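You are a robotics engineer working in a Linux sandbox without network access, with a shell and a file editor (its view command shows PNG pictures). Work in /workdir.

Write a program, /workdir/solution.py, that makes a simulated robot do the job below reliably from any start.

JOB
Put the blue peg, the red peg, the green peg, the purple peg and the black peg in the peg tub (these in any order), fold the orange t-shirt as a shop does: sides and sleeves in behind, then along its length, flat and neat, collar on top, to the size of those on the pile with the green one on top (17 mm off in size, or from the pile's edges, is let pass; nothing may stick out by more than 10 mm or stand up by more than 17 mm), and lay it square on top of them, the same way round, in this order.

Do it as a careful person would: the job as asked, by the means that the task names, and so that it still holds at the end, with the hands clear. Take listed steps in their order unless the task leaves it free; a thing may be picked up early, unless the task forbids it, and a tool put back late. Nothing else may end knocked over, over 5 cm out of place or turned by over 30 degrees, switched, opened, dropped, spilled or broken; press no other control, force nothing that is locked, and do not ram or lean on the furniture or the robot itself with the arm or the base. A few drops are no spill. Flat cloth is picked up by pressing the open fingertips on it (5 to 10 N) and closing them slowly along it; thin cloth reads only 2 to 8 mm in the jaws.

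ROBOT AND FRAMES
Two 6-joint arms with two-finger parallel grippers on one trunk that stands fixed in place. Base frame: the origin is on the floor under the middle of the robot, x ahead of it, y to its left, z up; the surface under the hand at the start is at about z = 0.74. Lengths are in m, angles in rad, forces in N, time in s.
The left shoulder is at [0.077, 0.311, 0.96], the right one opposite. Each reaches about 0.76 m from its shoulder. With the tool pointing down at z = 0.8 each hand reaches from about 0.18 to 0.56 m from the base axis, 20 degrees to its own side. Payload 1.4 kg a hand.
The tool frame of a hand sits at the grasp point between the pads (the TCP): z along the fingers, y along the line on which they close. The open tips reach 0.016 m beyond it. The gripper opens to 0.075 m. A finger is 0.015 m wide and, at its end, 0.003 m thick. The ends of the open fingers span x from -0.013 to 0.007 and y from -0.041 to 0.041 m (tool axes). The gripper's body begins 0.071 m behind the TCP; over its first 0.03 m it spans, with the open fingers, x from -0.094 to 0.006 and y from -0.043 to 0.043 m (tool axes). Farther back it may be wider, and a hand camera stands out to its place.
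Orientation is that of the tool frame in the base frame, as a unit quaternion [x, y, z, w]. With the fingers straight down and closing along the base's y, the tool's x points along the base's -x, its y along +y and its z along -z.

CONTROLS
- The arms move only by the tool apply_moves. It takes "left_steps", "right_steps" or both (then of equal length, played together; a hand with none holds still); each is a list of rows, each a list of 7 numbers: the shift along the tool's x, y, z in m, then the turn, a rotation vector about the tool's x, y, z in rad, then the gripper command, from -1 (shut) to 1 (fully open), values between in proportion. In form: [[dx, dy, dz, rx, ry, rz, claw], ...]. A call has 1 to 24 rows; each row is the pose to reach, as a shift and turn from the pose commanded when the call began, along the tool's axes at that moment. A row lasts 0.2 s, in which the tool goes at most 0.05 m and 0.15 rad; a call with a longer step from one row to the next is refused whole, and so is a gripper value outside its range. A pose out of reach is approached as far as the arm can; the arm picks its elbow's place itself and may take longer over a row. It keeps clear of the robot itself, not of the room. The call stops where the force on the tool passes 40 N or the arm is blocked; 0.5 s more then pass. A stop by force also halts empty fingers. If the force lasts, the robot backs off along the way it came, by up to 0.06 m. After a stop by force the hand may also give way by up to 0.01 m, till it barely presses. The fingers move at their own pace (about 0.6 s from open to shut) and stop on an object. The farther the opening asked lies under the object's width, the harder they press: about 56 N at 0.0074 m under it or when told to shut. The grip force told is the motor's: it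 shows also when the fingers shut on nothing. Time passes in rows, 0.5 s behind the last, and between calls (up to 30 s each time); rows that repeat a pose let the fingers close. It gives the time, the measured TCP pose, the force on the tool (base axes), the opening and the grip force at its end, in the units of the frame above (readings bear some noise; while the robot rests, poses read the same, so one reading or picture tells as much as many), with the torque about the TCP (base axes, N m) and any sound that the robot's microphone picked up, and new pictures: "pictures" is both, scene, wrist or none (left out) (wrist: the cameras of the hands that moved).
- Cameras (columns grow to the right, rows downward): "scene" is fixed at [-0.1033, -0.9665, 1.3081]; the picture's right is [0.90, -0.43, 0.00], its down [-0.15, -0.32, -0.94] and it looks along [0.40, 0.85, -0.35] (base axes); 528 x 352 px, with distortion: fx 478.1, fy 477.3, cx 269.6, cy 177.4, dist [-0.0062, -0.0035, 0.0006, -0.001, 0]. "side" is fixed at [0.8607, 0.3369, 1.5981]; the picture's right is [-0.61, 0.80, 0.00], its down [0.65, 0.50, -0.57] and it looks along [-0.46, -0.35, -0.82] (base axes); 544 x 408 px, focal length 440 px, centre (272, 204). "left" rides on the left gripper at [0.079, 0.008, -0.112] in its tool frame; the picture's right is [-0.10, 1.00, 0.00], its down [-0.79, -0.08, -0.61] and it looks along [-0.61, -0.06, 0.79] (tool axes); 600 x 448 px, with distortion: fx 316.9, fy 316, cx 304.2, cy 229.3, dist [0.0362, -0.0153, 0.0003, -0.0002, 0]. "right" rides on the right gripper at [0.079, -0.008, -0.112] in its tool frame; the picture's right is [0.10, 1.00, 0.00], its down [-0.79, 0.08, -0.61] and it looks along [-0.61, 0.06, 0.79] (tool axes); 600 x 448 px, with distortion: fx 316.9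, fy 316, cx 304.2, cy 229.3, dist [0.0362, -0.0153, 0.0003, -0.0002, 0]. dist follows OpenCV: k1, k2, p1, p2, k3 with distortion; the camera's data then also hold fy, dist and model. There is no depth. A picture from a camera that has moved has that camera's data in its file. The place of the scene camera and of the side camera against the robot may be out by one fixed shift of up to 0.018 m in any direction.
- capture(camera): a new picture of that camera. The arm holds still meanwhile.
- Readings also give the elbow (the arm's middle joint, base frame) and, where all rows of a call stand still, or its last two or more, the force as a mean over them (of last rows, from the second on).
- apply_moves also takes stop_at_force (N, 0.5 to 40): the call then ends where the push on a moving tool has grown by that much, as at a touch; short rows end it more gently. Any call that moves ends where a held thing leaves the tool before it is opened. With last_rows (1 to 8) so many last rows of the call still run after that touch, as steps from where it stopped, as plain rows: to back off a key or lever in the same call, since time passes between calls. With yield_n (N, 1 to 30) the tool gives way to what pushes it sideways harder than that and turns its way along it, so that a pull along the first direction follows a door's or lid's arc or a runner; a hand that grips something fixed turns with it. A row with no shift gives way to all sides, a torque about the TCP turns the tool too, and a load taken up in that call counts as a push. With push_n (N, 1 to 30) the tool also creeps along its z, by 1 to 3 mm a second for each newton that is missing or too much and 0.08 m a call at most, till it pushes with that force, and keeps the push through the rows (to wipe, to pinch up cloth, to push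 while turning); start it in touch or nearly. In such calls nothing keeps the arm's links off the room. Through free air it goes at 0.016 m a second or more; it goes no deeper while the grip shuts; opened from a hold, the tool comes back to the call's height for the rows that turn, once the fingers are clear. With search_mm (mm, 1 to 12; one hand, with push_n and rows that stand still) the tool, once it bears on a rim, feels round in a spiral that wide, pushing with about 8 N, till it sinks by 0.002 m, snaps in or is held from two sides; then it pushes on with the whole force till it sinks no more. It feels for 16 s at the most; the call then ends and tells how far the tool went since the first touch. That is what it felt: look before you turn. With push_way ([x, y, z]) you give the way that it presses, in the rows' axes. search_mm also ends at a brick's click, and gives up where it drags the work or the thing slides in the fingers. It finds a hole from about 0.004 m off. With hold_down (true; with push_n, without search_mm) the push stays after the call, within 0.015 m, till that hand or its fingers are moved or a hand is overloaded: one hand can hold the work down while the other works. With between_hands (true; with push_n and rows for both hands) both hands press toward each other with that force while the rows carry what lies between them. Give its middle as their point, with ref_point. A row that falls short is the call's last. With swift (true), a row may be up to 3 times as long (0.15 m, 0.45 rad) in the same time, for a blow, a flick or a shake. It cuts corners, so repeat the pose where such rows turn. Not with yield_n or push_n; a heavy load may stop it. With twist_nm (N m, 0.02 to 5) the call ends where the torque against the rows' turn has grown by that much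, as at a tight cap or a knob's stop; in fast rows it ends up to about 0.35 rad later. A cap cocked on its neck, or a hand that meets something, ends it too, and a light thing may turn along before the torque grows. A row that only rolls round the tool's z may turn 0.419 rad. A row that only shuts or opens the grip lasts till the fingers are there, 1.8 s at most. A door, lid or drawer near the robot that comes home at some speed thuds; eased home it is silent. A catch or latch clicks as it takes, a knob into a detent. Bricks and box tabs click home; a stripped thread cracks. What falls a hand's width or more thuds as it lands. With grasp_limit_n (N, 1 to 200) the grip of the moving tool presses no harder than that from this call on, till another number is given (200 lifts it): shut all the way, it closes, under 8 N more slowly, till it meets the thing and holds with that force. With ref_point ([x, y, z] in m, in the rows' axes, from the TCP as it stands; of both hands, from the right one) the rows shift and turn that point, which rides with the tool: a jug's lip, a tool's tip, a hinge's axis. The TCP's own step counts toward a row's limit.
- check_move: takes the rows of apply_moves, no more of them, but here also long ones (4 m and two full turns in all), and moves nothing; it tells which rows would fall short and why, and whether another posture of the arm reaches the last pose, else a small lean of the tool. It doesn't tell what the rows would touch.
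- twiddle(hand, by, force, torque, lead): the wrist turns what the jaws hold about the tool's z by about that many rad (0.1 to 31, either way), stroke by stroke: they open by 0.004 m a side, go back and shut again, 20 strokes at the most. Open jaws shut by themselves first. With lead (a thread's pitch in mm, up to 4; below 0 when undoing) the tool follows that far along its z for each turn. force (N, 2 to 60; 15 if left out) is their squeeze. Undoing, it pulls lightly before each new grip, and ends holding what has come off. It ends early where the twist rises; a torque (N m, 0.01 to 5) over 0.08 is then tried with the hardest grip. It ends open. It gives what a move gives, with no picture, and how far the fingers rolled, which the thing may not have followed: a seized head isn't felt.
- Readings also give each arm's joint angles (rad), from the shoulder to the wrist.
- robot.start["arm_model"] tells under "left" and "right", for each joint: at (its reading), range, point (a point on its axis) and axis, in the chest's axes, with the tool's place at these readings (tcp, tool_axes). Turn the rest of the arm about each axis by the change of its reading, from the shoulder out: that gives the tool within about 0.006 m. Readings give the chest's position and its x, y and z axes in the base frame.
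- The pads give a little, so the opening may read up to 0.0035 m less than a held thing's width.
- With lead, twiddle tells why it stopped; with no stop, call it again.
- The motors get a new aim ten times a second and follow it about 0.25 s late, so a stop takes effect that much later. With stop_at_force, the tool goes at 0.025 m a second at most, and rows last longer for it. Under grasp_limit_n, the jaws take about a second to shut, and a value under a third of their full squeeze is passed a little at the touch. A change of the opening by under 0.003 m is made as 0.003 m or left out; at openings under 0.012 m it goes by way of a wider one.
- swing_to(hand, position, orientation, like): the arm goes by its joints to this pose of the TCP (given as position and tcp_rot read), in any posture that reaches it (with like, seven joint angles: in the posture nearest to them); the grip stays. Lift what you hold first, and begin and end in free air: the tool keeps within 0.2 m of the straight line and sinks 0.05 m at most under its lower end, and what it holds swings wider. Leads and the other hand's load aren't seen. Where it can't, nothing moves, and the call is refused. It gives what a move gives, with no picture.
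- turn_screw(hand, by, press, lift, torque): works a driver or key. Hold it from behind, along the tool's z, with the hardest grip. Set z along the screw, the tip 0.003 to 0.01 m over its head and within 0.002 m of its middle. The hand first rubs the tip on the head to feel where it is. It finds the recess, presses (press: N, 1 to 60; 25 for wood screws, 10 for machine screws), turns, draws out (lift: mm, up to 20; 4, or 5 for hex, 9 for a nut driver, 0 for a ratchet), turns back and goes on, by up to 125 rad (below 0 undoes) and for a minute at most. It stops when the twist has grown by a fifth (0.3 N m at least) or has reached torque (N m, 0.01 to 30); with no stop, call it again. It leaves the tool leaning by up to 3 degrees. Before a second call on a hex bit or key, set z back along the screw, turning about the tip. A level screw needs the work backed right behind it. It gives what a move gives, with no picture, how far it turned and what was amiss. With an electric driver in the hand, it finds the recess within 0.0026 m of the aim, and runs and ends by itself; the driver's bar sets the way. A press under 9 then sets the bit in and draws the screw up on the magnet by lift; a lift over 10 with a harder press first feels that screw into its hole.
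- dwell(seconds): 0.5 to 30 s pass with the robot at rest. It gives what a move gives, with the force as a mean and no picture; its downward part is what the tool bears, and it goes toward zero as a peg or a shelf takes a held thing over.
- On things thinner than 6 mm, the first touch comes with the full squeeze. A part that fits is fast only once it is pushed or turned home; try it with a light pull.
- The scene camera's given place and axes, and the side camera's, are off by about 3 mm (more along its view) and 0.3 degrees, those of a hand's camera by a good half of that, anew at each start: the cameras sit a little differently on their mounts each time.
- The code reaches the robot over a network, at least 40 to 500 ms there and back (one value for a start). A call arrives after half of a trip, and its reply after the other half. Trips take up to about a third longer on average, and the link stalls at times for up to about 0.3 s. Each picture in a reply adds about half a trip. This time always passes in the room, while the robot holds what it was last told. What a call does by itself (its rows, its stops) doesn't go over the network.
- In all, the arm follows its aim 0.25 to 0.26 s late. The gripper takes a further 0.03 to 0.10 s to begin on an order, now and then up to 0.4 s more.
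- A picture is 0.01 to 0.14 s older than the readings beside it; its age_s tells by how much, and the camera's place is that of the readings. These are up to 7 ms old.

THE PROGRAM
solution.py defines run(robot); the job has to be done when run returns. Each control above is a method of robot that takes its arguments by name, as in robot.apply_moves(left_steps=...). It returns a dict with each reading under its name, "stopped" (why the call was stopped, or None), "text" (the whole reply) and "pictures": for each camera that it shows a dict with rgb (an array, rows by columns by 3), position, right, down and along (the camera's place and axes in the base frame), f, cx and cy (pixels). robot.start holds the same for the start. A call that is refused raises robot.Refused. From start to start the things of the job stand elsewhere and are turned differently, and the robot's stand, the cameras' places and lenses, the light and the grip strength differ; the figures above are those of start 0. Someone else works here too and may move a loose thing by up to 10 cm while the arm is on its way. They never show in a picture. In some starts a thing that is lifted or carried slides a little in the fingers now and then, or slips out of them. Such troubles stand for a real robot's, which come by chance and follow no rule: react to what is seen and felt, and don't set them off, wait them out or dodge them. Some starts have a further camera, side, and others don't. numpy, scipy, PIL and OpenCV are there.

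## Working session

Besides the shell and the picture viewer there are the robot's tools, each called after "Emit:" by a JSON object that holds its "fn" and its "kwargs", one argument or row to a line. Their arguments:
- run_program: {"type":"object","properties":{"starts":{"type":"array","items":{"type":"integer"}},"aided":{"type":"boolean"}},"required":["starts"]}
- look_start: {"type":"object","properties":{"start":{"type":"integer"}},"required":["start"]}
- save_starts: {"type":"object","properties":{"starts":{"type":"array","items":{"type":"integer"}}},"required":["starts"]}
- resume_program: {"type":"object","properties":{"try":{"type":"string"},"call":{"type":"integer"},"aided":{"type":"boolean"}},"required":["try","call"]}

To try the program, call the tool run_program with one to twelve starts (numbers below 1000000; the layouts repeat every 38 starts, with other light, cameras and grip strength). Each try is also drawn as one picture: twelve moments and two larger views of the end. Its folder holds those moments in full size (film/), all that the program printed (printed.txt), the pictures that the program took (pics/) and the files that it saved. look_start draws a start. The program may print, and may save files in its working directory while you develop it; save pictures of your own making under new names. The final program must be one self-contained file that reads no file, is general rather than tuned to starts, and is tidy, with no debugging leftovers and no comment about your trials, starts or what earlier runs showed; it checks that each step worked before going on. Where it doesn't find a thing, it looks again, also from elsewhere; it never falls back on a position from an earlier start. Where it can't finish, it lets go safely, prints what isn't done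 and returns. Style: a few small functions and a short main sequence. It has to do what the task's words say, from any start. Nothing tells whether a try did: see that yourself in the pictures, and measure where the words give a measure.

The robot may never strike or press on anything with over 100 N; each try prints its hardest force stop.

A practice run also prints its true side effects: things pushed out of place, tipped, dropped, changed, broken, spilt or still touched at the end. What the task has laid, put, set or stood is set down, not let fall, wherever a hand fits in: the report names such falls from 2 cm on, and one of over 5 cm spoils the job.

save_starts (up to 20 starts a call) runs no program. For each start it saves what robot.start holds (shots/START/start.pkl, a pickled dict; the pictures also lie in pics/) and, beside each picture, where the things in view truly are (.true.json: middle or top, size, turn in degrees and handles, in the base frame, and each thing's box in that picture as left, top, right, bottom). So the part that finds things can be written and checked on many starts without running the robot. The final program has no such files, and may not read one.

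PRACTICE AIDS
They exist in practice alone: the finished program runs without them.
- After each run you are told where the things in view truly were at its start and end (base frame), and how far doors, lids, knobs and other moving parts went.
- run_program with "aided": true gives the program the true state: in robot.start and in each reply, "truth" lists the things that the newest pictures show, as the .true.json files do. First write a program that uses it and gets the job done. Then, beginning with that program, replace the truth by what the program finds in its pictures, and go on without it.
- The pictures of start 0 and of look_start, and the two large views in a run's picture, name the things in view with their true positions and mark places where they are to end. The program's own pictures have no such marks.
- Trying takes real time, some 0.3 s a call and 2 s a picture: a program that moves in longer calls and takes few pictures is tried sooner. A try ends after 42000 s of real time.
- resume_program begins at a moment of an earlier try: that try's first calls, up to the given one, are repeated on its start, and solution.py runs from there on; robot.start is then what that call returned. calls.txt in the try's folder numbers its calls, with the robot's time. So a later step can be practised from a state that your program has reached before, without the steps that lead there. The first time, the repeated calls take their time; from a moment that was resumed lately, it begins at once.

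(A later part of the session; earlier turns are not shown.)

View /workdir/dev/a.png

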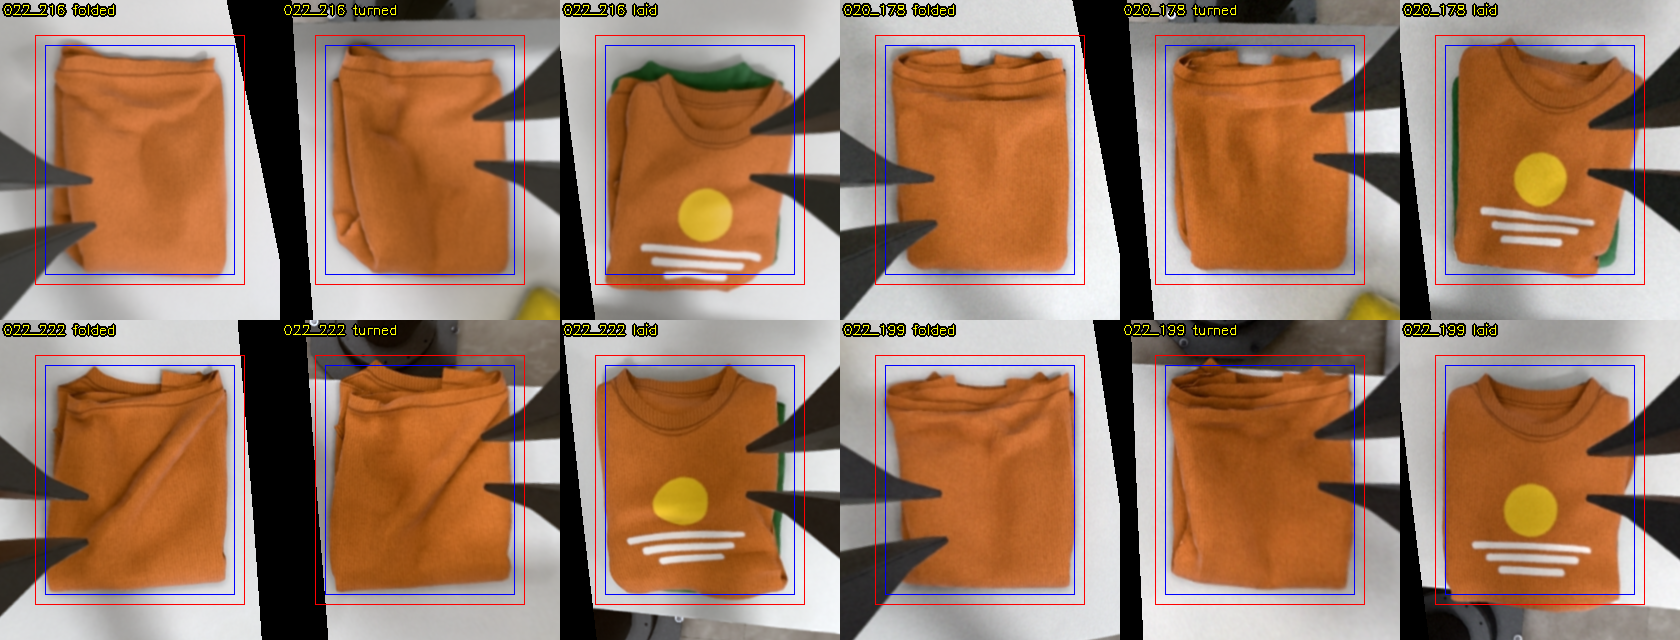

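```bash
cd /workdir; wc -l src/*.py; cat build.sh; cat src/a_arm.py
```

```text
  340 src/a_arm.py
  275 src/b_see.py
  607 src/c_cloth.py
  170 src/c_pegs.py
   23 src/d_main.py
 1415 total
# dev build: sh build.sh x11
(cat src/a_arm.py src/b_see.py src/c_pegs.py src/c_cloth.py; sed 's/^def run(/def job(/' src/d_main.py; cat dev/harness.py dev/$1.py) > solution.py
from contextlib import suppress
from functools import cached_property
from itertools import product, takewhile

import cv2
import numpy as np
from scipy.optimize import least_squares
from scipy.spatial import cKDTree
from scipy.spatial.transform import Rotation

rad = np.radians
UP = np.array([0.0, 0.0, 1.0])
TABLE = 0.74
TRAVEL = 0.85                                   # fingertips at this height clear everything on the table
OPEN = 0.075
TIP = np.array([-0.003, 0.0, 0.016])            # middle of the fingertips, from the TCP
EYE = np.array([0.082, 0.0, -0.128])            # hand camera, from the fingertips
WRIST = np.array([-0.041, 0.0, -0.1823])        # where the last two axes meet, from the fingertips
HAND = np.array([EYE, [0.045, 0, -0.14], WRIST, [0, 0.055, -0.1], [0, -0.055, -0.1], [-0.08, 0.04, -0.1], [-0.08, -0.04, -0.1]])
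BULK = np.array([0.028, 0.015, 0.045, 0.018, 0.018, 0.018, 0.018])     # radii of balls round the hand's points
LINKS = 0.264, 0.2522, 0.0739                   # upper arm, forearm and wrist
CROOK = 0.2402                                  # the elbow's reading when the arm is straight
JOINTS = [0, 1, 3, 4, 5, 6]                     # the readings that belong to real joints
DEAD_BAND = rad([0.3, 1.25, 1.05, 1.25, 0.75, 1.05])   # how far friction makes each joint trail
STIFFNESS = np.array([80.0, 80.0, 80.0, 10.0, 10.0, 10.0])


class Failed(Exception):
    """A step that cannot be finished."""


# ---------------------------------------------------------------- geometry

def rot(v):
    return cv2.Rodrigues(np.asarray(v, float))[0]


def rotvec(R):
    return Rotation.from_matrix(R).as_rotvec()


def heading(a):
    return np.array([np.cos(a), np.sin(a), 0.0])


def angle(v):
    return np.arctan2(v[1], v[0])


def wrap(a, period=2 * np.pi):
    return (a + period / 2) % period - period / 2


def at(p, z):
    return np.array([p[0], p[1], z])


def blend(R0, R1, share):
    return R0 @ rot(share * rotvec(R0.T @ R1))


def pointing(yaw, tilt=0.0, side=0.0, spin=0.0):
    """Fingers down, closing across the heading yaw. Tilt swings the tips along it, side to its left,
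    and spin turns the hand to the left about its fingers."""
    return rot(yaw * UP) @ rot([side, 0, 0]) @ rot([0, -tilt, 0]) @ rot(spin * UP) @ np.diag([-1.0, 1.0, -1.0])


def placed(pose, points, z=TABLE):
    """Points given in the frame of a pose (x, y, yaw), in the base frame."""
    points = np.asarray(points, float)
    return at(pose, z) + points[..., :1] * heading(pose[2]) + points[..., 1:2] * heading(pose[2] + np.pi / 2)


def local(pose, points):
    """Base points in the frame of a pose: along its heading, and to the left of it."""
    d = np.asarray(points)[..., :2] - np.asarray(pose[:2])
    return np.stack([d @ heading(pose[2])[:2], d @ heading(pose[2] + np.pi / 2)[:2]], -1)


def box_distance(points, pose, size, top):
    """How far points are from a box that stands on the table."""
    beyond = np.c_[np.abs(local(pose, points)) - np.asarray(size) / 2, points[:, 2] - top]
    return np.linalg.norm(np.maximum(beyond, 0), axis=1)


# ---------------------------------------------------------------- arms

class Arm:
    """Kinematics and planning of one arm. Poses are those of the fingertips; planned steps wait in a queue."""

    def __init__(self, start, name, obstacles):
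        model, chest = start["arm_model"][name], np.array(start["chest position"])
        self.name, self.side, self.obstacles = name, 1 if name == "left" else -1, obstacles
        self.home = np.array(model["at"])[JOINTS]
        self.limits = np.array(model["range"])[JOINTS]
        self.limits[2] = 0.3, 2.9
        self.points = np.array(model["point"])[JOINTS] + chest
        self.axes = np.array(model["axis"])[JOINTS]
        self.axes /= np.linalg.norm(self.axes, axis=1, keepdims=True)
        self.tcp = np.array(model["tcp"]) + chest
        self.frame = Rotation.from_matrix(np.array(model["tool_axes"]).T).as_matrix()
        self.errors, self.shift = np.zeros(15), np.zeros(3)
        self.usual = self.solve(at(self.points[0] + [0.36, 0, 0], TABLE), pointing(0))
        self.white = table_colour(start["pictures"][name]["rgb"])
        self.read(start)
        self.sync()
        self.gap = OPEN

    def read(self, reply):
        self.q = np.array(reply[self.name + "_joint angles"])[JOINTS]
        self.opening = reply[self.name + "_opening"]
        self.reading = (np.array(reply[self.name + "_position"]),
                        Rotation.from_quat(reply[self.name + "_tcp_rot"]).as_matrix())

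    def sync(self):
        """Plans on from where the arm is."""
        self.command, self.aim, self.wanted = self.reading, self.q, self.q
        self.trail, self.bias, self.queue = np.zeros(6), np.zeros(6), []

    def correct(self, errors):
        """Takes joint offsets (6), the camera's mount (6) and the fingertips' error in the usual posture (3)."""
        self.errors = errors
        self.shift = self.chain(self.usual)[0] - self.chain(self.usual + errors[:6])[0] + errors[12:]

    def chain(self, q):
        """Fingertip position and orientation as the robot reckons them, and how each joint raises the tips."""
        R, t, points, axes = np.eye(3), np.zeros(3), np.empty((6, 3)), np.empty((6, 3))
        for j in range(6):
            points[j], axes[j] = R @ self.points[j] + t, R @ self.axes[j]
            turn = rot(self.axes[j] * (q[j] - self.home[j]))
            t = t + R @ (self.points[j] - turn @ self.points[j])
            R = R @ turn
        tip = R @ (self.tcp + self.frame @ TIP) + t
        return tip, R @ self.frame, axes[:, 0] * (tip - points)[:, 1] - axes[:, 1] * (tip - points)[:, 0]

    def corrected(self, q):
        tip, R, _ = self.chain(q + self.errors[:6])
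        return tip + self.shift, R

    def pose(self):
        return self.corrected(self.q)

    def goal(self):
        return self.corrected(self.aim)

    def bearing(self, p):
        return angle(np.asarray(p)[:2] - self.points[0, :2])

    def span(self, p):
        return np.linalg.norm(np.asarray(p)[:2] - self.points[0, :2])

    def solve(self, p, R, margin=0.03):
        """Joint angles for a pose, or None if it is out of reach."""
        wrist, (upper, fore, last) = p - self.shift + R @ WRIST, LINKS
        waist = self.bearing(wrist)
        R = rot(-waist * UP) @ R
        pitch, sway = np.arctan2(R[0, 2], R[2, 2]) % (2 * np.pi), -np.arcsin(R[1, 2])
        out = self.span(wrist) - self.span(self.points[1]) - last * np.sin(pitch)
        up = wrist[2] - self.points[1, 2] - last * np.cos(pitch)
        elbow = np.arccos(np.clip((out ** 2 + up ** 2 - upper ** 2 - fore ** 2) / (2 * upper * fore), -1, 1))
        shoulder = np.arctan2(out, up) - np.arctan2(fore * np.sin(elbow), upper + fore * np.cos(elbow))
        roll = angle((rot([0, pitch, 0]) @ rot([sway, 0, 0])).T @ R[:, 0])
        waist, sway, roll = np.sign(self.axes[0, 2]) * np.array([waist, sway, roll])
        q = np.array([waist, shoulder, elbow + CROOK, pitch - shoulder - elbow - CROOK, sway + np.pi / 2, roll]) - self.errors[:6]
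        inside = (q > self.limits[:, 0] + margin) & (q < self.limits[:, 1] - margin)
        return q if inside.all() and elbow > 0.2 + 3 * margin else None

    def clear(self, p, R):
        """Whether the hand's body and camera keep off the table, the trunk and the known things."""
        balls = p + HAND @ R.T
        gaps = [box_distance(balls, *box) for box in self.obstacles.values()]
        return (np.min([balls[:, 2] - TABLE, *gaps], 0) > BULK).all()

    def reaches(self, p, R):
        return self.solve(p, R, margin=0.08) is not None and self.clear(p, R)

    def step(self, p, R, gap=None, press=0.0):
        """Plans one step; at either end of its reach the hand leans as it needs."""
        for lean in rad(sorted(range(30, -31, -2), key=abs)):
            q = self.solve(p, rot(lean * heading(self.bearing(p) - np.pi / 2)) @ R, margin=0.05)
            if q is not None:
                self.aim = q
                return self.stay(1, gap, press)
        raise Failed(f"the place {np.round(p, 2)} is out of the {self.name} arm's reach")

    def stay(self, count=1, gap=None, press=0.0):
        self.gap = self.gap if gap is None else gap
        self.queue += [(self.aim, self.gap, press)] * count
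        return self

    def line(self, p, R=None, gap=None, press=0.0, pace=0.03):
        """Plans a straight line from the last planned pose."""
        p0, R0 = self.goal()
        turn = rotvec(R0.T @ (R0 if R is None else R))
        count = int(max(np.linalg.norm(p - p0) / pace, np.linalg.norm(turn) / 0.11) - 0.01) + 1
        for s in np.arange(1, count + 1) / count:
            self.step(p0 + s * (p - p0), R0 @ rot(s * turn), gap, press)
        return self

    def swing(self, p, R, gap=None, pace=0.04):
        """Plans a way through joint space that neither sags nor comes near the trunk."""
        q0, q1, p0 = self.aim, self.solve(p, R), self.goal()[0]
        if q1 is None:
            return self.step(p, R)
        self.bias = np.zeros(6)
        count = int(max(np.linalg.norm(p - p0), np.abs(q1 - q0).max() * 0.3) / pace) + 1
        for s in np.arange(1, count) / count:
            self.aim = q0 + s * (q1 - q0)
            tip, frame = self.goal()
            tip[2] = max(tip[2], p0[2] + s * (p[2] - p0[2]))
            places = [tip + out * heading(self.bearing(tip)) for out in np.arange(0, 0.15, 0.005)]
            places = [c for c in places if self.clear(c, frame)][:1]
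            if places and self.solve(places[0], frame) is not None:
                self.aim = self.solve(places[0], frame)
            self.stay(1, gap)
        return self.step(p, R, gap)

    def above(self, p, R):
        """A place over p at travelling height, drawn back or out as far as the arm needs."""
        places = [at(p, max(p[2], TRAVEL)) + out * heading(self.bearing(p)) for out in sorted(np.arange(-0.1, 0.1, 0.01), key=abs)]
        return next((c for c in places if self.reaches(c, R)), p)

    def trim(self):
        """Changes the joints' lead so that those that came to rest off their aim go on to it, or back."""
        error, lead = self.aim - self.q, DEAD_BAND * self.trail + self.bias
        pull = self.aim + lead - self.q
        off = np.abs(error) > rad([0.1, 0.15, 0.15, 0.3, 0.3, 0.6])
        lead = np.where(off, np.where(error * pull > 0, lead + error, -0.6 * pull), lead)
        self.trail = np.where(off, np.sign(error), self.trail)
        self.bias = np.clip(lead - DEAD_BAND * self.trail, -rad(2), rad(2))
        return self.stay()

    def order(self, q, gap, press):
        """The TCP command for a step; it leads the joints by their friction and adds the wanted downward push."""
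        self.trail = np.clip(self.trail + (q - self.wanted) / rad(0.25), -1, 1)
        self.wanted = q
        lead = DEAD_BAND * self.trail + self.bias - press * self.chain(q)[2] / STIFFNESS
        tip, R, _ = self.chain(np.clip(q + lead, self.limits[:, 0] + 0.005, self.limits[:, 1] - 0.005))
        return tip - R @ TIP, R, 2 * gap / OPEN - 1


class Rig:
    """Both arms and their cameras."""

    def __init__(self, robot):
        self.robot, self.reply = robot, robot.start
        self.obstacles = {"trunk": ((0, 0, 0), (0.33, 1.02), 0.85), "shoulders": ((0, 0, 0), (0.24, 0.9), 1.05)}
        self.left, self.right = self.arms = [Arm(robot.start, name, self.obstacles) for name in ("left", "right")]

    def read(self, reply):
        self.reply = reply
        for arm in self.arms:
            arm.read(reply)
        return reply

    def rows(self, arms):
        """Empties the arms' queues into rows of commands, one for each arm, that are short enough to play."""
        rows = [[(*arm.command, None) for arm in arms]]
        for i in range(max(len(arm.queue) for arm in arms)):
            pairs = [(last, arm.order(*arm.queue[min(i, len(arm.queue) - 1)])) for arm, last in zip(arms, rows[-1])]
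            count = 1 + int(max(max(np.linalg.norm(b[0] - a[0]) / 0.049, np.linalg.norm(rotvec(a[1].T @ b[1])) / 0.148)
                                for a, b in pairs))
            for s in np.arange(1, count + 1) / count:
                rows.append([(a[0] + s * (b[0] - a[0]), blend(a[1], b[1], s), b[2]) for a, b in pairs])
        for arm in arms:
            arm.queue = []
        return rows[1:]

    def play(self):
        """Plays what is planned for both arms together; tells whether it ran to its end."""
        arms = [arm for arm in self.arms if arm.queue]
        rows = self.rows(arms) if arms else []
        while rows:
            part, rows, call = rows[:24], rows[24:], {}
            for k, arm in enumerate(arms):
                p0, R0 = arm.command
                call[arm.name + "_steps"] = [[*(R0.T @ (p - p0)).tolist(), *rotvec(R0.T @ R).tolist(), float(claw)]
                                             for p, R, claw in (row[k] for row in part)]
                arm.command = part[-1][k][:2]
            reply = self.read(self.robot.apply_moves(**call))
            astray = any(np.linalg.norm(arm.reading[0] - arm.command[0]) > 0.07 for arm in arms)
            if reply["stopped"] or "out of reach" in reply["text"] or astray:
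                self.anchor(self.arms if reply["stopped"] else arms)
                return False
        return True

    def anchor(self, arms):
        """After a move that fell short, makes the pose that was reached the commanded one."""
        reply = self.reply
        for arm in arms:
            arm.sync()
        for arm in arms:
            with suppress(self.robot.Refused):
                self.read(self.robot.swing_to(hand=arm.name, position=reply[arm.name + "_position"],
                                              orientation=reply[arm.name + "_tcp_rot"], like=reply[arm.name + "_joint angles"]))

    def settle(self, *arms, within=0.002):
        """Plays the plan and works off what friction has left of the way, with the hands in free air."""
        done = self.play()
        for _ in range(3):
            for arm in arms:
                if done and np.linalg.norm(arm.pose()[0] - arm.goal()[0]) > within:
                    arm.trim()
            done = done and self.play()
        return done

    def go(self, arm, p, R, gap=None):
        """Takes the hand to a pose by a way that clears the things on the table."""
        for _ in range(2):
            if arm.goal()[0][2] < TABLE + 0.025:
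                arm.line(arm.goal()[0] + 0.03 * UP)
            if arm.goal()[0][2] < TRAVEL - 0.01:
                arm.line(arm.above(*arm.goal()), pace=0.04)
            arm.swing(arm.above(p, R), R, gap)
            if p[2] < TRAVEL:
                arm.line(p)
            if not self.play() or np.abs(arm.q - arm.aim).max() < rad(4):
                return
            note(self, "ASTRAY", np.degrees(arm.q - arm.aim))
            self.anchor([arm])

    def park(self, arm):
        place = np.array([0.28, 0.3 if arm is self.left else -0.42, 1.0])
        if np.linalg.norm(arm.goal()[0] - place) > 0.01:
            self.go(arm, place, pointing(0, rad(5)), OPEN)

    def look(self, arm):
        return Picture(self.robot.capture(camera=arm.name)["pictures"][arm.name], arm)

    def overlook(self, arm, target, height, yaw, gap=None):
        """A picture of a place from as straight above as the arm can, the picture's down about along yaw."""
        out = arm.bearing(target)
        ways = product(np.arange(-0.2, 0.5, 0.025), (0, 0.3, 0.6), height * np.array([1, 0.94, 0.88, 0.8]))
        for back, share, high in sorted(ways, key=lambda w: abs(w[0]) + 0.2 * w[1] - 2.5 * w[2]):
            R = rot(-np.arctan2(back, high) * heading(out + np.pi / 2)) @ pointing(yaw + share * wrap(out - yaw), rad(-22))
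            p = at(target, TABLE + high) - back * heading(out) - R @ EYE
            if arm.reaches(p, R):
                self.go(arm, p, R, gap)
                break
        return self.look(arm)
```

```bash
cd /workdir; cat src/b_see.py
```

```text
# ---------------------------------------------------------------- seeing

def table_colour(rgb, known=None):
    """The colour of the bright plain surfaces in a picture, or the known one if it shows few of them."""
    pixels = rgb[::3, ::3].reshape(-1, 3).astype(np.float32) + 1
    plain = pixels[(pixels.min(1) > 0.66 * pixels.max(1)) & (pixels.mean(1) > (60 if known is None else 0.6 * known.mean()))]
    if known is not None and len(plain) < 0.1 * len(pixels):
        return known
    return np.median(plain[plain.sum(1) > 0.85 * np.percentile(plain.sum(1), 90)], 0)


class Picture:
    """A picture of a hand camera. Its place follows the arm's calibration."""

    def __init__(self, data, arm):
        self.arm, self.q = arm, arm.q
        self.colour = cv2.GaussianBlur(data["rgb"].astype(np.float32), (0, 0), 0.8) / table_colour(data["rgb"], arm.white)
        self.K = np.array([[data["f"], 0, data["cx"]], [0, data.get("fy", data["f"]), data["cy"]], [0, 0, 1.0]])
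        self.dist = np.array(data.get("dist", np.zeros(5)), float)
        tip, R = arm.chain(self.q)[:2]
        self.mount = R.T @ (data["position"] - tip), R.T @ np.array([data["right"], data["down"], data["along"]]).T

    def place(self):
        tip, R = self.arm.corrected(self.q)[:2]
        return tip + R @ (self.mount[0] + self.arm.errors[6:9]), R @ rot(self.arm.errors[9:12]) @ self.mount[1]

    def rays(self, pixels):
        if not len(pixels):
            return np.zeros((0, 3))
        flat = cv2.undistortPoints(np.asarray(pixels, float).reshape(-1, 1, 2), self.K, self.dist)[:, 0]
        rays = np.c_[flat, np.ones(len(flat))]
        return rays / np.linalg.norm(rays, axis=1, keepdims=True)

    def ground(self, pixels, z):
        """Where the pixels' rays meet the height z."""
        c, R = self.place()
        d = self.rays(pixels) @ R.T
        return c + d * ((z - c[2]) / np.minimum(d[:, 2], -1e-3))[:, None]

    def sample(self, image, points):
        """An image's values at a grid of base points; NaN where these are not seen."""
        c, R = self.place()
        seen = (points - c) @ R
        flat = seen[..., :2] / np.maximum(seen[..., 2:], 1e-4)
        r2 = np.minimum((flat ** 2).sum(-1, keepdims=True), 3)
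        xy = flat * (1 + self.dist[0] * r2 + self.dist[1] * r2 ** 2) * self.K.diagonal()[:2] + self.K[:2, 2]
        xy = np.clip(xy, -9, 2000).astype(np.float32)
        return cv2.remap(np.where(self.hidden, np.nan, image).astype(np.float32), xy[..., 0], xy[..., 1],
                         cv2.INTER_LINEAR, borderValue=np.nan)

    @cached_property
    def dark(self):
        _, saturation, value = self.hsv
        return (value < 0.2) | ((value < 0.38) & (saturation < 0.45))

    @cached_property
    def hidden(self):
        """The robot's own dark parts, with what they mirror between them, and the picture's border."""
        labels = cv2.connectedComponents(self.dark.astype(np.uint8))[1]
        own = np.isin(labels, labels[-1][labels[-1] > 0]).astype(np.uint8)
        own = cv2.morphologyEx(own, cv2.MORPH_CLOSE, np.ones((1, 85)))
        own[[0, -1]] = own[:, [0, -1]] = 1
        return cv2.dilate(own, np.ones((7, 7))) > 0

    @cached_property
    def hsv(self):
        return np.moveaxis(cv2.cvtColor(self.colour, cv2.COLOR_RGB2HSV), -1, 0)

    def mask(self, name):
        hue, saturation, value = self.hsv
        if name == "black":
            found = self.dark & (saturation < 0.6) & ~self.hidden
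        else:
            middle, reach, least = HUES[name]
            found = (np.abs(wrap(hue - middle, 360)) < reach) & (saturation > least) & (saturation * value > 0.09)
        return cv2.morphologyEx(found.astype(np.uint8), cv2.MORPH_OPEN, np.ones((3, 3)))

    def blobs(self, name, least=100):
        """For each patch of a colour, the pixels of its outline that are seen steeply and not hidden."""
        found, across = [], np.arange(-4, 5.01, 0.5)
        for c in cv2.findContours(self.mask(name), cv2.RETR_EXTERNAL, cv2.CHAIN_APPROX_NONE)[0]:
            if cv2.contourArea(c) < least:
                continue
            t = (np.roll(c, -3, 0) - np.roll(c, 3, 0))[:, 0]
            keep = ~self.hidden[c[:, 0, 1], c[:, 0, 0]] & t.any(1)
            keep &= (self.rays(c[:, 0]) @ self.place()[1].T)[:, 2] < -0.4
            if keep.sum() < 12:
                continue
            c, n = c[keep, 0], (np.c_[-t[:, 1], t[:, 0]] / np.linalg.norm(t + 1e-6, axis=1, keepdims=True))[keep]
            xy = (c[:, None] + n[:, None] * across[:, None]).astype(np.float32)
            v = cv2.remap(self.colour, xy[..., 0], xy[..., 1], cv2.INTER_LINEAR, borderMode=cv2.BORDER_REPLICATE)
            if name != "black":
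                v = v - v.mean(2, keepdims=True)
            step = v[:, :1] - v[:, -1:]
            share = np.clip(((v - v[:, -1:]) * step).sum(2) / ((step ** 2).sum(2) + 1e-6), 0, 1)
            found.append(c + n * (across[0] - 0.25 + 0.5 * share.sum(1, keepdims=True)))
        return found

    @cached_property
    def cloth(self):
        """The outline of the orange shirt, as pixels."""
        return np.vstack([np.zeros((0, 2))] + self.blobs("orange", 1500))


HUES = {"orange": (23, 11, 0.5), "yellow": (52, 14, 0.5), "green": (135, 45, 0.2),
        "red": (355, 14, 0.5), "blue": (215, 28, 0.4), "purple": (280, 32, 0.3)}


CORNERS = np.array([[0.5, 0.5], [0.5, -0.5], [-0.5, -0.5], [-0.5, 0.5]])
PEG, TUB, RIM = np.array([0.076, 0.022]), np.array([0.123, 0.123]), TABLE + 0.06


def hull(pixels):
    """Those of an outline's pixels that lie on its convex hull."""
    return pixels[nearest_side(pixels, cv2.convexHull(pixels.astype(np.float32))[:, 0])[1] < 1.5]


def fit_box(pic, pixels, heights, size=None):
    """Pose (x, y, yaw along its length) and size of a box that fills an outline between some heights."""
    layers = np.array([pic.ground(pixels, z)[:, :2] for z in heights])
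    (x, y), sides, turn = cv2.minAreaRect((layers.mean(0) * 1000).astype(np.float32))
    guess = np.array([x / 1000, y / 1000, rad(turn + 90 * (sides[0] < sides[1])), max(sides) / 1000, min(sides) / 1000])

    def misfit(v):
        return (np.abs(local(v, layers)) - (v[3:] if size is None else np.array(size)) / 2).max(2).min(0)

    best = guess
    for scale in (0.006, 0.0015):
        best = least_squares(lambda v: np.r_[misfit(v), (v - guess) * [0.05, 0.05, 0, 0.05, 0.05]], best, loss="cauchy", f_scale=scale,
                             x_scale=[1, 1, 10, 1, 1]).x
    return best[:3], best[3:], np.median(np.abs(misfit(best)))


# The shirt's outline as it lies open: distance from the hem, and from the middle line.
HALF = np.array([[0.0, 0.166], [0.267, 0.166], [0.2505, 0.2045], [0.3444, 0.2615], [0.4028, 0.1653],
                 [0.4424, 0.0674], [0.4536, 0.0543], [0.4428, 0.0311], [0.439, 0.0]])
OUTLINE = np.vstack([HALF, HALF[-2::-1] * [1, -1]])
CLOTH = TABLE + 0.002


def match_shirt(pics):
    """The rough pose (middle of the hem, heading to the collar) of the open shirt, and how well it fits."""
    cell = 0.005
    grid = np.stack(np.meshgrid(np.arange(-0.1, 1.2, cell), np.arange(-1.0, 0.6, cell), [CLOTH], indexing="ij"), -1)[:, :, 0]
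    seen = np.sign(np.nansum([p.sample(2.0 * p.mask("orange") - 1, grid) for p in pics], 0)).astype(np.float32)
    best = 0, None
    for yaw in rad(np.arange(-40, 41, 4)):
        inside = np.zeros((160, 160), np.uint8)
        cv2.fillPoly(inside, [np.int32(placed((0.2, 0.4, yaw), OUTLINE)[:, 1::-1] / cell)], 1)
        template = 2.0 * inside - cv2.dilate(inside, np.ones((17, 17)))
        _, score, _, (col, row) = cv2.minMaxLoc(cv2.matchTemplate(seen, template.astype(np.float32), cv2.TM_CCORR))
        if score / np.abs(template).sum() > best[0]:
            best = score / np.abs(template).sum(), np.r_[grid[row, col, :2] + [0.2, 0.4], yaw]
    return best[::-1]


def nearest_side(points, polygon):
    """For each point, the index of the nearest side of a polygon and the distance to it."""
    d = np.roll(polygon, -1, 0) - polygon
    t = np.clip(((points[:, None] - polygon) * d).sum(2) / (d * d).sum(1), 0, 1)
    gap = np.linalg.norm(points[:, None] - polygon - t[..., None] * d, axis=2)
    return gap.argmin(1), gap.min(1)


def calibrate(arm, pics, shirt):
    """Fits an arm's errors and the open shirt's pose to the outlines in that arm's pictures."""
    spread = np.r_[rad([1.0, 0.8, 1.3, 2.5, 2.0, 2.5]), [0.002] * 3, rad([0.3] * 3), [0.003] * 3]

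    def misfit(x, views):
        arm.correct(x[3:])
        corners, out = placed(x[:3], OUTLINE, CLOTH), []
        for pic, rays, sides in views:
            c, R = pic.place()
            n = np.cross(corners - c, np.roll(corners, -1, 0) - c)
            out.append(pic.K[0, 0] * ((n / np.linalg.norm(n, axis=1, keepdims=True))[sides] * (rays @ R.T)).sum(1))
        return np.concatenate(out)

    def cost(x, views, scale):
        e = misfit(x, views)
        return np.r_[0.3 * e / (1 + (e / scale) ** 2) ** 0.3, (x[:3] - shirt) / 0.1, x[3:] / spread]

    x = np.r_[shirt, arm.errors]
    for scale in (20, 8, 3, 1.5, 1.5):
        views = []
        for pic in pics:
            points = local(x[:3], pic.ground(pic.cloth[::6], CLOTH))
            sides, gap = nearest_side(points, OUTLINE)
            views.append((pic, pic.rays(pic.cloth[::6][gap < 0.06]), sides[gap < 0.06]))
        if sum(len(v[1]) for v in views) < 30:
            raise Failed("too little of the shirt is seen")
        x = least_squares(cost, x, args=(views, scale), x_scale=0.01, max_nfev=6).x
    return x[:3], np.median(np.abs(misfit(x, views)))


def align(known, points, pose, step=0.04):
    """The pose near a guess at which a known part of the shirt's outline lies on the seen points."""
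    if min(len(known), len(points)) < 30:
        raise Failed("too little of the shirt is seen")
    tree, middle = cKDTree(points[:, :2]), known.mean(0)
    known, best = known[::len(known) // 200 + 1] - middle, np.r_[placed(pose, middle)[:2], pose[2]]
    moves = np.array(list(product((0, -1, 1, -2, 2), repeat=3))) * [1, 1, 2.5]
    while step > 0.0005:
        best = min(best + step * moves, key=lambda x: np.minimum(tree.query(placed(x, known)[:, :2])[0], step + 0.006).mean())
        step /= 2
    return np.r_[placed(best, -middle)[:2], best[2]]


def merged(first, second, pose):
    """Two views of one outline near a pose, each moved half way to the other."""
    other = align(local(pose, second), first, pose, 0.005)
    return placed((pose + other) / 2, np.vstack([local(other, first), local(pose, second)]))


def frame_round(points, yaw):
    """The pose of the box with a given heading that encloses an outline, and the box's size."""
    low, high = np.percentile(local((0, 0, yaw), points), [1, 99], axis=0)
    return np.r_[placed((0, 0, yaw), (low + high) / 2)[:2], yaw], high - low


def median(values):
    if len(values) < 3:
        raise Failed("an edge of the shirt is not where it should be")
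    return np.median(values)


def edge_at(outline, u, side):
    """How far from the middle line an outline lies on one side, about u along it."""
    v = side * outline[np.abs(outline[:, 0] - u) < 0.025, 1]
    return median(v[v > 0.04])


def table_edge(pic, shirt):
    """The x up to which the table is seen to go on in front of the hem."""
    x = shirt[0] - np.arange(0.015, 0.2, 0.002)
    grid = np.stack(np.meshgrid(x, shirt[1] + np.arange(-0.08, 0.08, 0.005), [TABLE]), -1)[:, :, 0]
    light = np.nan_to_num(pic.sample(pic.colour.mean(2), grid))
    ends = np.abs(light[:, 4:] - light[:, :-4]) > 0.07 * light[:, :-4]
    ends[:, -1] = True
    return np.median(x[ends.argmax(1)[light[:, 0] > 0]]) if light[:, 0].any() else x[0]


def see_pile(pic):
    """Pose (middle, heading to the collar) of the green shirt, or None; its print lies away from the collar."""
    for pixels in sorted(pic.blobs("green", 1500), key=len, reverse=True):
        pose, size, error = fit_box(pic, pixels, TABLE + np.array([0.028, 0.036]))
        spots = np.stack(np.meshgrid(np.linspace(-0.4, 0.4, 60) * size[0], np.linspace(-0.35, 0.35, 30) * size[1]), -1)
        printed = pic.sample(pic.colour[..., 0] > 0.6, placed(pose, spots, TABLE + 0.04)) > 0.5
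        if np.abs(size - [0.207, 0.176]).max() < 0.022 and error < 0.004 and printed.any():
            return frame_round(pic.ground(pixels, TABLE + 0.032), wrap(pose[2] + np.pi * (spots[printed, 0].mean() > 0)))[0]
    return None


def see_peg(pic, colour):
    """Pose (middle, heading along it) of a peg that lies on the table, or None."""
    found = []
    for pixels in pic.blobs(colour, 120):
        if np.ptp(pic.ground(pixels, TABLE), axis=0).max() < 0.13:
            pose, size, error = fit_box(pic, hull(pixels), TABLE + np.array([0.002, 0.008, 0.015]))
            around = pic.sample(pic.hsv[2], placed(pose, CORNERS[None] * (PEG + 0.03)))
            if (np.abs(size - PEG) < [0.016, 0.011]).all() and pose[0] > 0.13 and (around > 0.4).sum() > 1 + (colour == "black"):
                found.append((np.abs(size - PEG).sum() + error, pose))
    return min(found, key=lambda f: f[0])[1] if found else None


def see_tub(pic):
    """Pose of the yellow tub, or None."""
    patches = [b for b in pic.blobs("yellow", 300) if np.ptp(pic.ground(b, RIM), axis=0).max() > 0.04]
    if patches:
        pixels = np.vstack(patches)[::2]
        pose, _, error = fit_box(pic, pixels, np.linspace(TABLE + 0.004, RIM, 7), TUB)
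        if error < 0.003 and np.ptp(local(pose, pic.ground(pixels, RIM)), axis=0).min() > 0.09:
            return pose
    return None
```

```bash
cd /workdir; cat src/c_pegs.py src/d_main.py; cat dev/x11.py; cat dev/harness.py
```

```text
# ---------------------------------------------------------------- finding the things

def find_shirt(rig):
    """The pose of the open shirt; its outline also serves to calibrate both arms."""
    pics = []
    for place, yaw in (((0.42, -0.25), 90), ((0.45, -0.25), -70), ((0.45, 0.0), 70), ((0.55, -0.5), -90)):
        pics.append(rig.overlook(rig.right, place, 0.4, rad(yaw)))
        shirt, score = match_shirt(pics)
        if score > 0.55 and len(pics) > 1:
            break
    if score < 0.45:
        raise Failed("the orange t-shirt was not found")
    rig.obstacles["beyond the table"] = (0.5, shirt[1] + 1.22, 0), (2.0, 1.0), 2.0
    views = {rig.right: ((0.0, -0.12, 0.3, -80), (0.32, -0.22, 0.23, -10), (0.36, 0.15, 0.28, 30), (0.03, 0.12, 0.24, 50)),
             rig.left: ((0.22, 0.05, 0.4, -90), (0.03, 0.14, 0.23, -60), (0.32, 0.2, 0.24, -40), (0.25, 0.15, 0.35, 20),
                        (0.03, 0.1, 0.3, -130))}
    for arm in (rig.right, rig.left):
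        pics = [pic for pic in pics if pic.arm is arm]
        pics += [rig.overlook(arm, placed(shirt, (u, v)), height, rad(yaw)) for u, v, height, yaw in views[arm]]
        fitted, error = calibrate(arm, pics, shirt)
        note(rig, "found", arm.name, fitted, "err", error, "offs", np.degrees(arm.errors[:6]), arm.errors[6:9], arm.errors[12:])
        shirt = fitted if arm is rig.right else shirt
        rig.park(arm)
    return shirt


def search(rig, arm, name, see, places):
    """Looks over one place after another, and then again from another side, till a thing is seen."""
    for yaw, place in product((90, -30), places):
        found = see(rig.overlook(arm, place, 0.4, rad(yaw) * np.sign(arm.bearing(place) + 0.3)))
        if found is not None:
            return found
    raise Failed(f"the {name} was not found")


# ---------------------------------------------------------------- the pegs

COLOURS = ["blue", "red", "green", "purple", "black"]
SLOTS = [(-0.02, 0), (0.02, 0), (-0.015, 1), (0.015, 1), (0.0, 2)]      # off the tub's middle, and the layer
LEFT = [(0.08, 0.35), (0.3, 0.36), (0.08, 0.5), (0.08, 0.15), (0.33, 0.52), (0.33, 0.15)]     # places to search, from the hem


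def cheapest(options, fits, what):
    """The cheapest of some (cost, position, orientation) that fits."""
    for _, p, R in sorted(options, key=lambda o: o[0]):
        if fits(p, R):
            return p, R
    raise Failed(f"{what} is out of reach")


def mouth(p, R):
    """The place over the tub's rim from which the hand goes down to p."""
    return at(p, RIM + 0.02) - 0.008 * at(R[:, 2], 0)


def tub_pose(arm, tub, slot, axis=None):
    """The hand's pose for setting a peg, whose axis in the hand is given, down in a slot of the tub."""
    fingers = np.array([[x, y * (0.016 + 0.28 * s), -s] for s in np.arange(0, 0.09, 0.01) for x in (0.009, -0.01 - 0.9 * s) for y in (-1, 1)])
    options, out = [], arm.bearing(tub)
    for turn, tilt in product(rad(np.arange(-40, 41, 10)), rad(np.arange(0, 56, 5))):
        R = pointing(out + turn, tilt)
        slant = 0.0 if axis is None else abs(R[2] @ axis)
        ends = np.outer([-1, 1], R[:, 0] * PEG[0] / 2 / np.linalg.norm(R[:2, 0]))
        for along, share, lift in product((0, 0.007, 0.014), (1, 0.7), (0, 0.008, 0.016, 0.03)):
            p = placed((*tub[:2], out + turn), (along, share * slot[0]), TABLE + 0.009 + 0.011 * slot[1] + 0.35 * slant * PEG[0] + lift)
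            low = p + fingers @ R.T
            room = 0.058 - np.abs(local(tub, np.vstack([low[low[:, 2] < RIM], p + ends, mouth(p, R) + ends]))).max()
            if room > 0.003:
                options.append((lift + 0.03 * slant + 0.01 * abs(tilt - 0.3) + 0.005 * abs(turn) + 0.02 * (1 - share)
                                + 3 * max(0.013 - room, 0), p, R))
    return cheapest(options, lambda p, R: arm.reaches(p, R) and arm.reaches(mouth(p, R), R), "the tub")


def peg_pose(arm, peg, tilt):
    """The hand's pose for taking a peg across its width, with about the given tilt."""
    options = [(abs(t - tilt) + 2 * abs(side) + 0.1 * abs(wrap(yaw - arm.bearing(peg))), at(peg, TABLE + 0.006 + 0.005 * abs(t)), pointing(yaw, t, side))
               for yaw, t, side in product((peg[2], peg[2] + np.pi), rad(np.arange(-35, 41, 5)), rad(np.arange(-30, 31, 10)))]
    return cheapest(options, lambda p, R: arm.reaches(p, R) and arm.reaches(p + 0.024 * UP, R), "a peg")


def take_peg(rig, arm, colour, peg, tilt):
    """Takes a peg after a close look; gives its axis in the hand, or None if it is not held."""
    for _ in range(3):
        R = peg_pose(arm, peg, tilt)[1]
        before, peg = peg, see_peg(rig.overlook(arm, peg, 0.235, angle(-R[:, 0])), colour)
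        note(rig, colour, before, peg)
        if peg is None:
            return None
        if np.linalg.norm(peg[:2] - before[:2]) < 0.02:
            break
    p, R = peg_pose(arm, peg, tilt)
    rig.go(arm, p + 0.024 * UP, R, 0.046)
    rig.settle(arm, within=0.003)
    arm.line(p, pace=0.008).stay().stay(4, gap=0.0)
    rig.play()
    note(rig, "grip", arm=arm)
    arm.line(arm.goal()[0] + 0.025 * UP).line(arm.above(*arm.goal()))
    rig.play()
    return R.T @ heading(peg[2]) if 0.01 < arm.opening < 0.03 else None


def see_tub_again(rig, arm, tub, places):
    """The tub's pose from close by."""
    for _ in range(3):
        before, tub = tub, see_tub(rig.overlook(arm, tub, 0.27, arm.bearing(tub)))
        note(rig, "tub", before, tub, arm=arm)
        if tub is None:
            tub = search(rig, arm, "peg tub", see_tub, [before, *places])
        rig.obstacles["tub"] = tub, TUB, RIM
        if np.linalg.norm(tub[:2] - before[:2]) < 0.025:
            break
    return tub


def put_peg(rig, arm, slot, axis, places):
    """Sets the held peg down in the tub; tells whether it stayed in the hand till then."""
    for attempt in range(3):
        tub = see_tub_again(rig, arm, rig.obstacles["tub"][0], places)
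        p, R = tub_pose(arm, tub, (slot[0] / (1 + attempt), slot[1]), axis)
        if arm.opening < 0.01:
            return False
        arm.swing(arm.above(p, R), R).line(mouth(p, R))
        if rig.settle(arm, within=0.003):
            arm.line(p, pace=0.012).stay()
            rig.play()
        note(rig, "down", p, arm=arm)
        held, inside = arm.opening > 0.01, np.linalg.norm(arm.pose()[0] - p) < 0.022 + 0.008 * attempt
        if inside:
            arm.stay(3, gap=max(arm.opening, 0.015) + 0.009)
        arm.line(mouth(p, R), R, pace=0.02).line(arm.above(p, R))
        rig.play()
        if inside:
            return held
    raise Failed("a peg could not be lowered into the tub")


def clear_pegs(rig, shirt):
    """Puts every peg that lies on the table in the tub."""
    arm, places = rig.left, placed(shirt, LEFT)
    rig.obstacles["tub"] = search(rig, arm, "peg tub", see_tub, places[1:]), TUB, RIM
    left, known, tries = set(COLOURS), {}, dict.fromkeys(COLOURS, 0)

    def see_pegs(pic):
        eye = pic.place()[0]
        for colour, peg in ((colour, see_peg(pic, colour)) for colour in COLOURS):
            if peg is not None:
                sight = at(peg, TABLE) + np.outer([0, 0.02, 0.04], eye - at(peg, TABLE)) / (eye[2] - TABLE)
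                if box_distance(sight, *rig.obstacles["tub"]).min() > 0.003:
                    known[colour] = peg
        return known or None

    while left:
        if not known:
            search(rig, arm, " and the ".join(f"{colour} peg" for colour in left), see_pegs, places)
        left |= set(known)
        tub, slot = rig.obstacles["tub"][0], SLOTS[-len(left)]
        colour = min(known, key=lambda c: (tries[c], -np.linalg.norm(known[c][:2] - tub[:2])))
        tries[colour] += 1
        if tries[colour] > 5:
            raise Failed(f"not in the tub: {', '.join(left)}")
        axis = take_peg(rig, arm, colour, known.pop(colour), np.arccos(-tub_pose(arm, tub, slot)[1][2, 2]) / tries[colour])
        if axis is not None and put_peg(rig, arm, slot, axis, places):
            left.remove(colour)
        arm.gap = OPEN
        if not left:
            see_pegs(rig.overlook(arm, tub, 0.4, -np.pi / 2))
            left = set(known)
    rig.park(arm)


# ---------------------------------------------------------------- the job

def run(robot):
    rig = Rig(robot)
    to_do = ["put the pegs in the tub", "fold the t-shirt", "lay it square on the pile"]
    try:
        rig.park(rig.left)
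        shirt = find_shirt(rig)
        clear_pegs(rig, shirt)
        to_do.pop(0)
        packet, edge = fold_shirt(rig, shirt)
        save(rig, "packet", packet=packet, edge=edge)
        to_do.pop(0)
        stack(rig, packet, edge)
    except (Failed, robot.Refused) as reason:
        note(rig, "NOT DONE", to_do, reason)
        print(f"Not done: {'; '.join(to_do)} ({reason}).")
    with suppress(Failed, robot.Refused):
        put_down(rig)
        for arm in rig.arms:
            rig.park(arm)

def experiment(robot):
    say(time.ctime())
    job(robot)
    say('FINISHED')


# ---------------------------------------------------------------- development harness
import os, pickle, time, traceback
np.set_printoptions(precision=4, suppress=True, linewidth=200)
T0 = time.time()
def say(*a):
    with open('dev.txt', 'a') as f:
        print('[%5.1f|%4.0f]' % (Spy.t, time.time() - T0), *[round(float(x), 4) if isinstance(x, (float, np.floating)) else x for x in a], file=f)
class Spy:
    t = 0.0
    def __init__(s, robot):
        Spy.me = s; s.r = robot; s.start = robot.start; s.Refused = robot.Refused; s.n = 0; s.log = []; s.truth = robot.start.get('truth'); s.last = robot.start
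    def __getattr__(s, name):
        f = getattr(s.r, name)
        def call(**kw):
            r = f(**kw); s.n += 1
            Spy.t = r.get('t', Spy.t); s.truth = r.get('truth', s.truth)
            if 'left_opening' in r: s.last = r
            if r.get('stopped'): say('STOPPED', s.n, r['stopped'][:90])
            elif 'out of reach' in r.get('text', ''): say('SHORT', s.n, r['text'].split('as the arm can:')[-1].split('\n')[0][:100])
            s.log.append((name, dict(kw), {k: v for k, v in r.items() if k != 'pictures'}))
            return r
        return call
def start_no():
    import re
    m = re.search(r'start(\d+)', os.getcwd()); return int(m.group(1)) if m else 0
SNAP = [0]
def ortho(pic, z=0.745, x=(0.12, 0.84), y=(-0.9, 0.15), res=0.0015):
    X, Y = np.meshgrid(np.arange(x[1], x[0], -res), np.arange(y[1], y[0], -res), indexing='ij')
    G = np.stack([X, Y, np.full(X.shape, z)], -1)
    return np.nan_to_num(np.dstack([pic.sample(pic.colour[..., k], G) for k in (2, 1, 0)]) * 215).clip(0, 255).astype(np.uint8)
def keep(im, tag):
    SNAP[0] += 1; cv2.imwrite('s%02d_%s.jpg' % (SNAP[0], tag), im, [1, 93])
def note(rig, tag, *a, arm=None, snap=False, pics=(), truth=None):
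    r = Spy.me
    for t in (r.truth or []) if truth else []:
        if truth + ' t-shirt' in t['name']: a += ('TRUE', t['centre'][:2], t.get('yaw', ''))
    if arm:
        p, R = arm.pose(); g, G = arm.goal(); h = arm.name
        a += ('err', ((p - g) * 1000).round(1), 'tilt %.0f' % np.degrees(np.arccos(-R[2, 2])), 'Fz', r.last[h + '_contact_force'][2], 'open', arm.opening, 'grip', r.last[h + '_gripper_force'])
    if pics and r.truth:
        a += tuple('top %.3f' % t['top_z'] for t in r.truth if 'orange' in t['name'])
    say('#%d' % r.n, tag, *a)
    if snap: keep(r.capture(camera=arm.name)['pictures'][arm.name]['rgb'][..., ::-1], tag)
    for p in pics: keep((p.colour[..., ::-1] * 215).clip(0, 255).astype(np.uint8), tag)
def run(robot):
    spy = Spy(robot)
    try:
        experiment(spy)
    except Exception:
        say([l for l in traceback.format_exc().split('\n') if l.startswith('Failed')], traceback.format_exc()[-700:]); print(traceback.format_exc()[-200:])
    finally:
        pickle.dump((robot.start, spy.log), open('log.pkl', 'wb'))
def save(rig, tag, **kw):
    """State for a later resume."""
    arms = {a.name: {k: v for k, v in a.__dict__.items() if k != 'obstacles'} for a in rig.arms}
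    pickle.dump((rig.robot.n, arms, rig.obstacles, kw), open(tag + '.pkl', 'wb')); say('saved', tag, 'call', rig.robot.n)
def restore(robot, run, tag):
    n, arms, obstacles, kw = pickle.load(open('/workdir/runs/%s/%s.pkl' % (run, tag), 'rb'))
    rig = Rig.__new__(Rig); rig.robot, rig.obstacles, rig.arms = robot, obstacles, []
    for name in ('left', 'right'):
        a = Arm.__new__(Arm); a.__dict__.update(arms[name]); a.obstacles = obstacles; rig.arms.append(a)
    rig.left, rig.right = rig.arms; robot.n = n
    robot.last = [r for _, _, r in pickle.load(open('/workdir/runs/%s/log.pkl' % run, 'rb'))[1][:n] if 'left_opening' in r][-1]
    return rig, kw
def note_side(rig, pile):
    arm = rig.right; p = placed(pile, (0, -0.17), 0.85)
    try:
        rig.go(arm, p, stance(arm, p, pile[2] + np.pi / 2, 0, 55, 45), OPEN)
    except Failed:
        pass
    note(rig, "side", pics=[rig.look(arm)])
```

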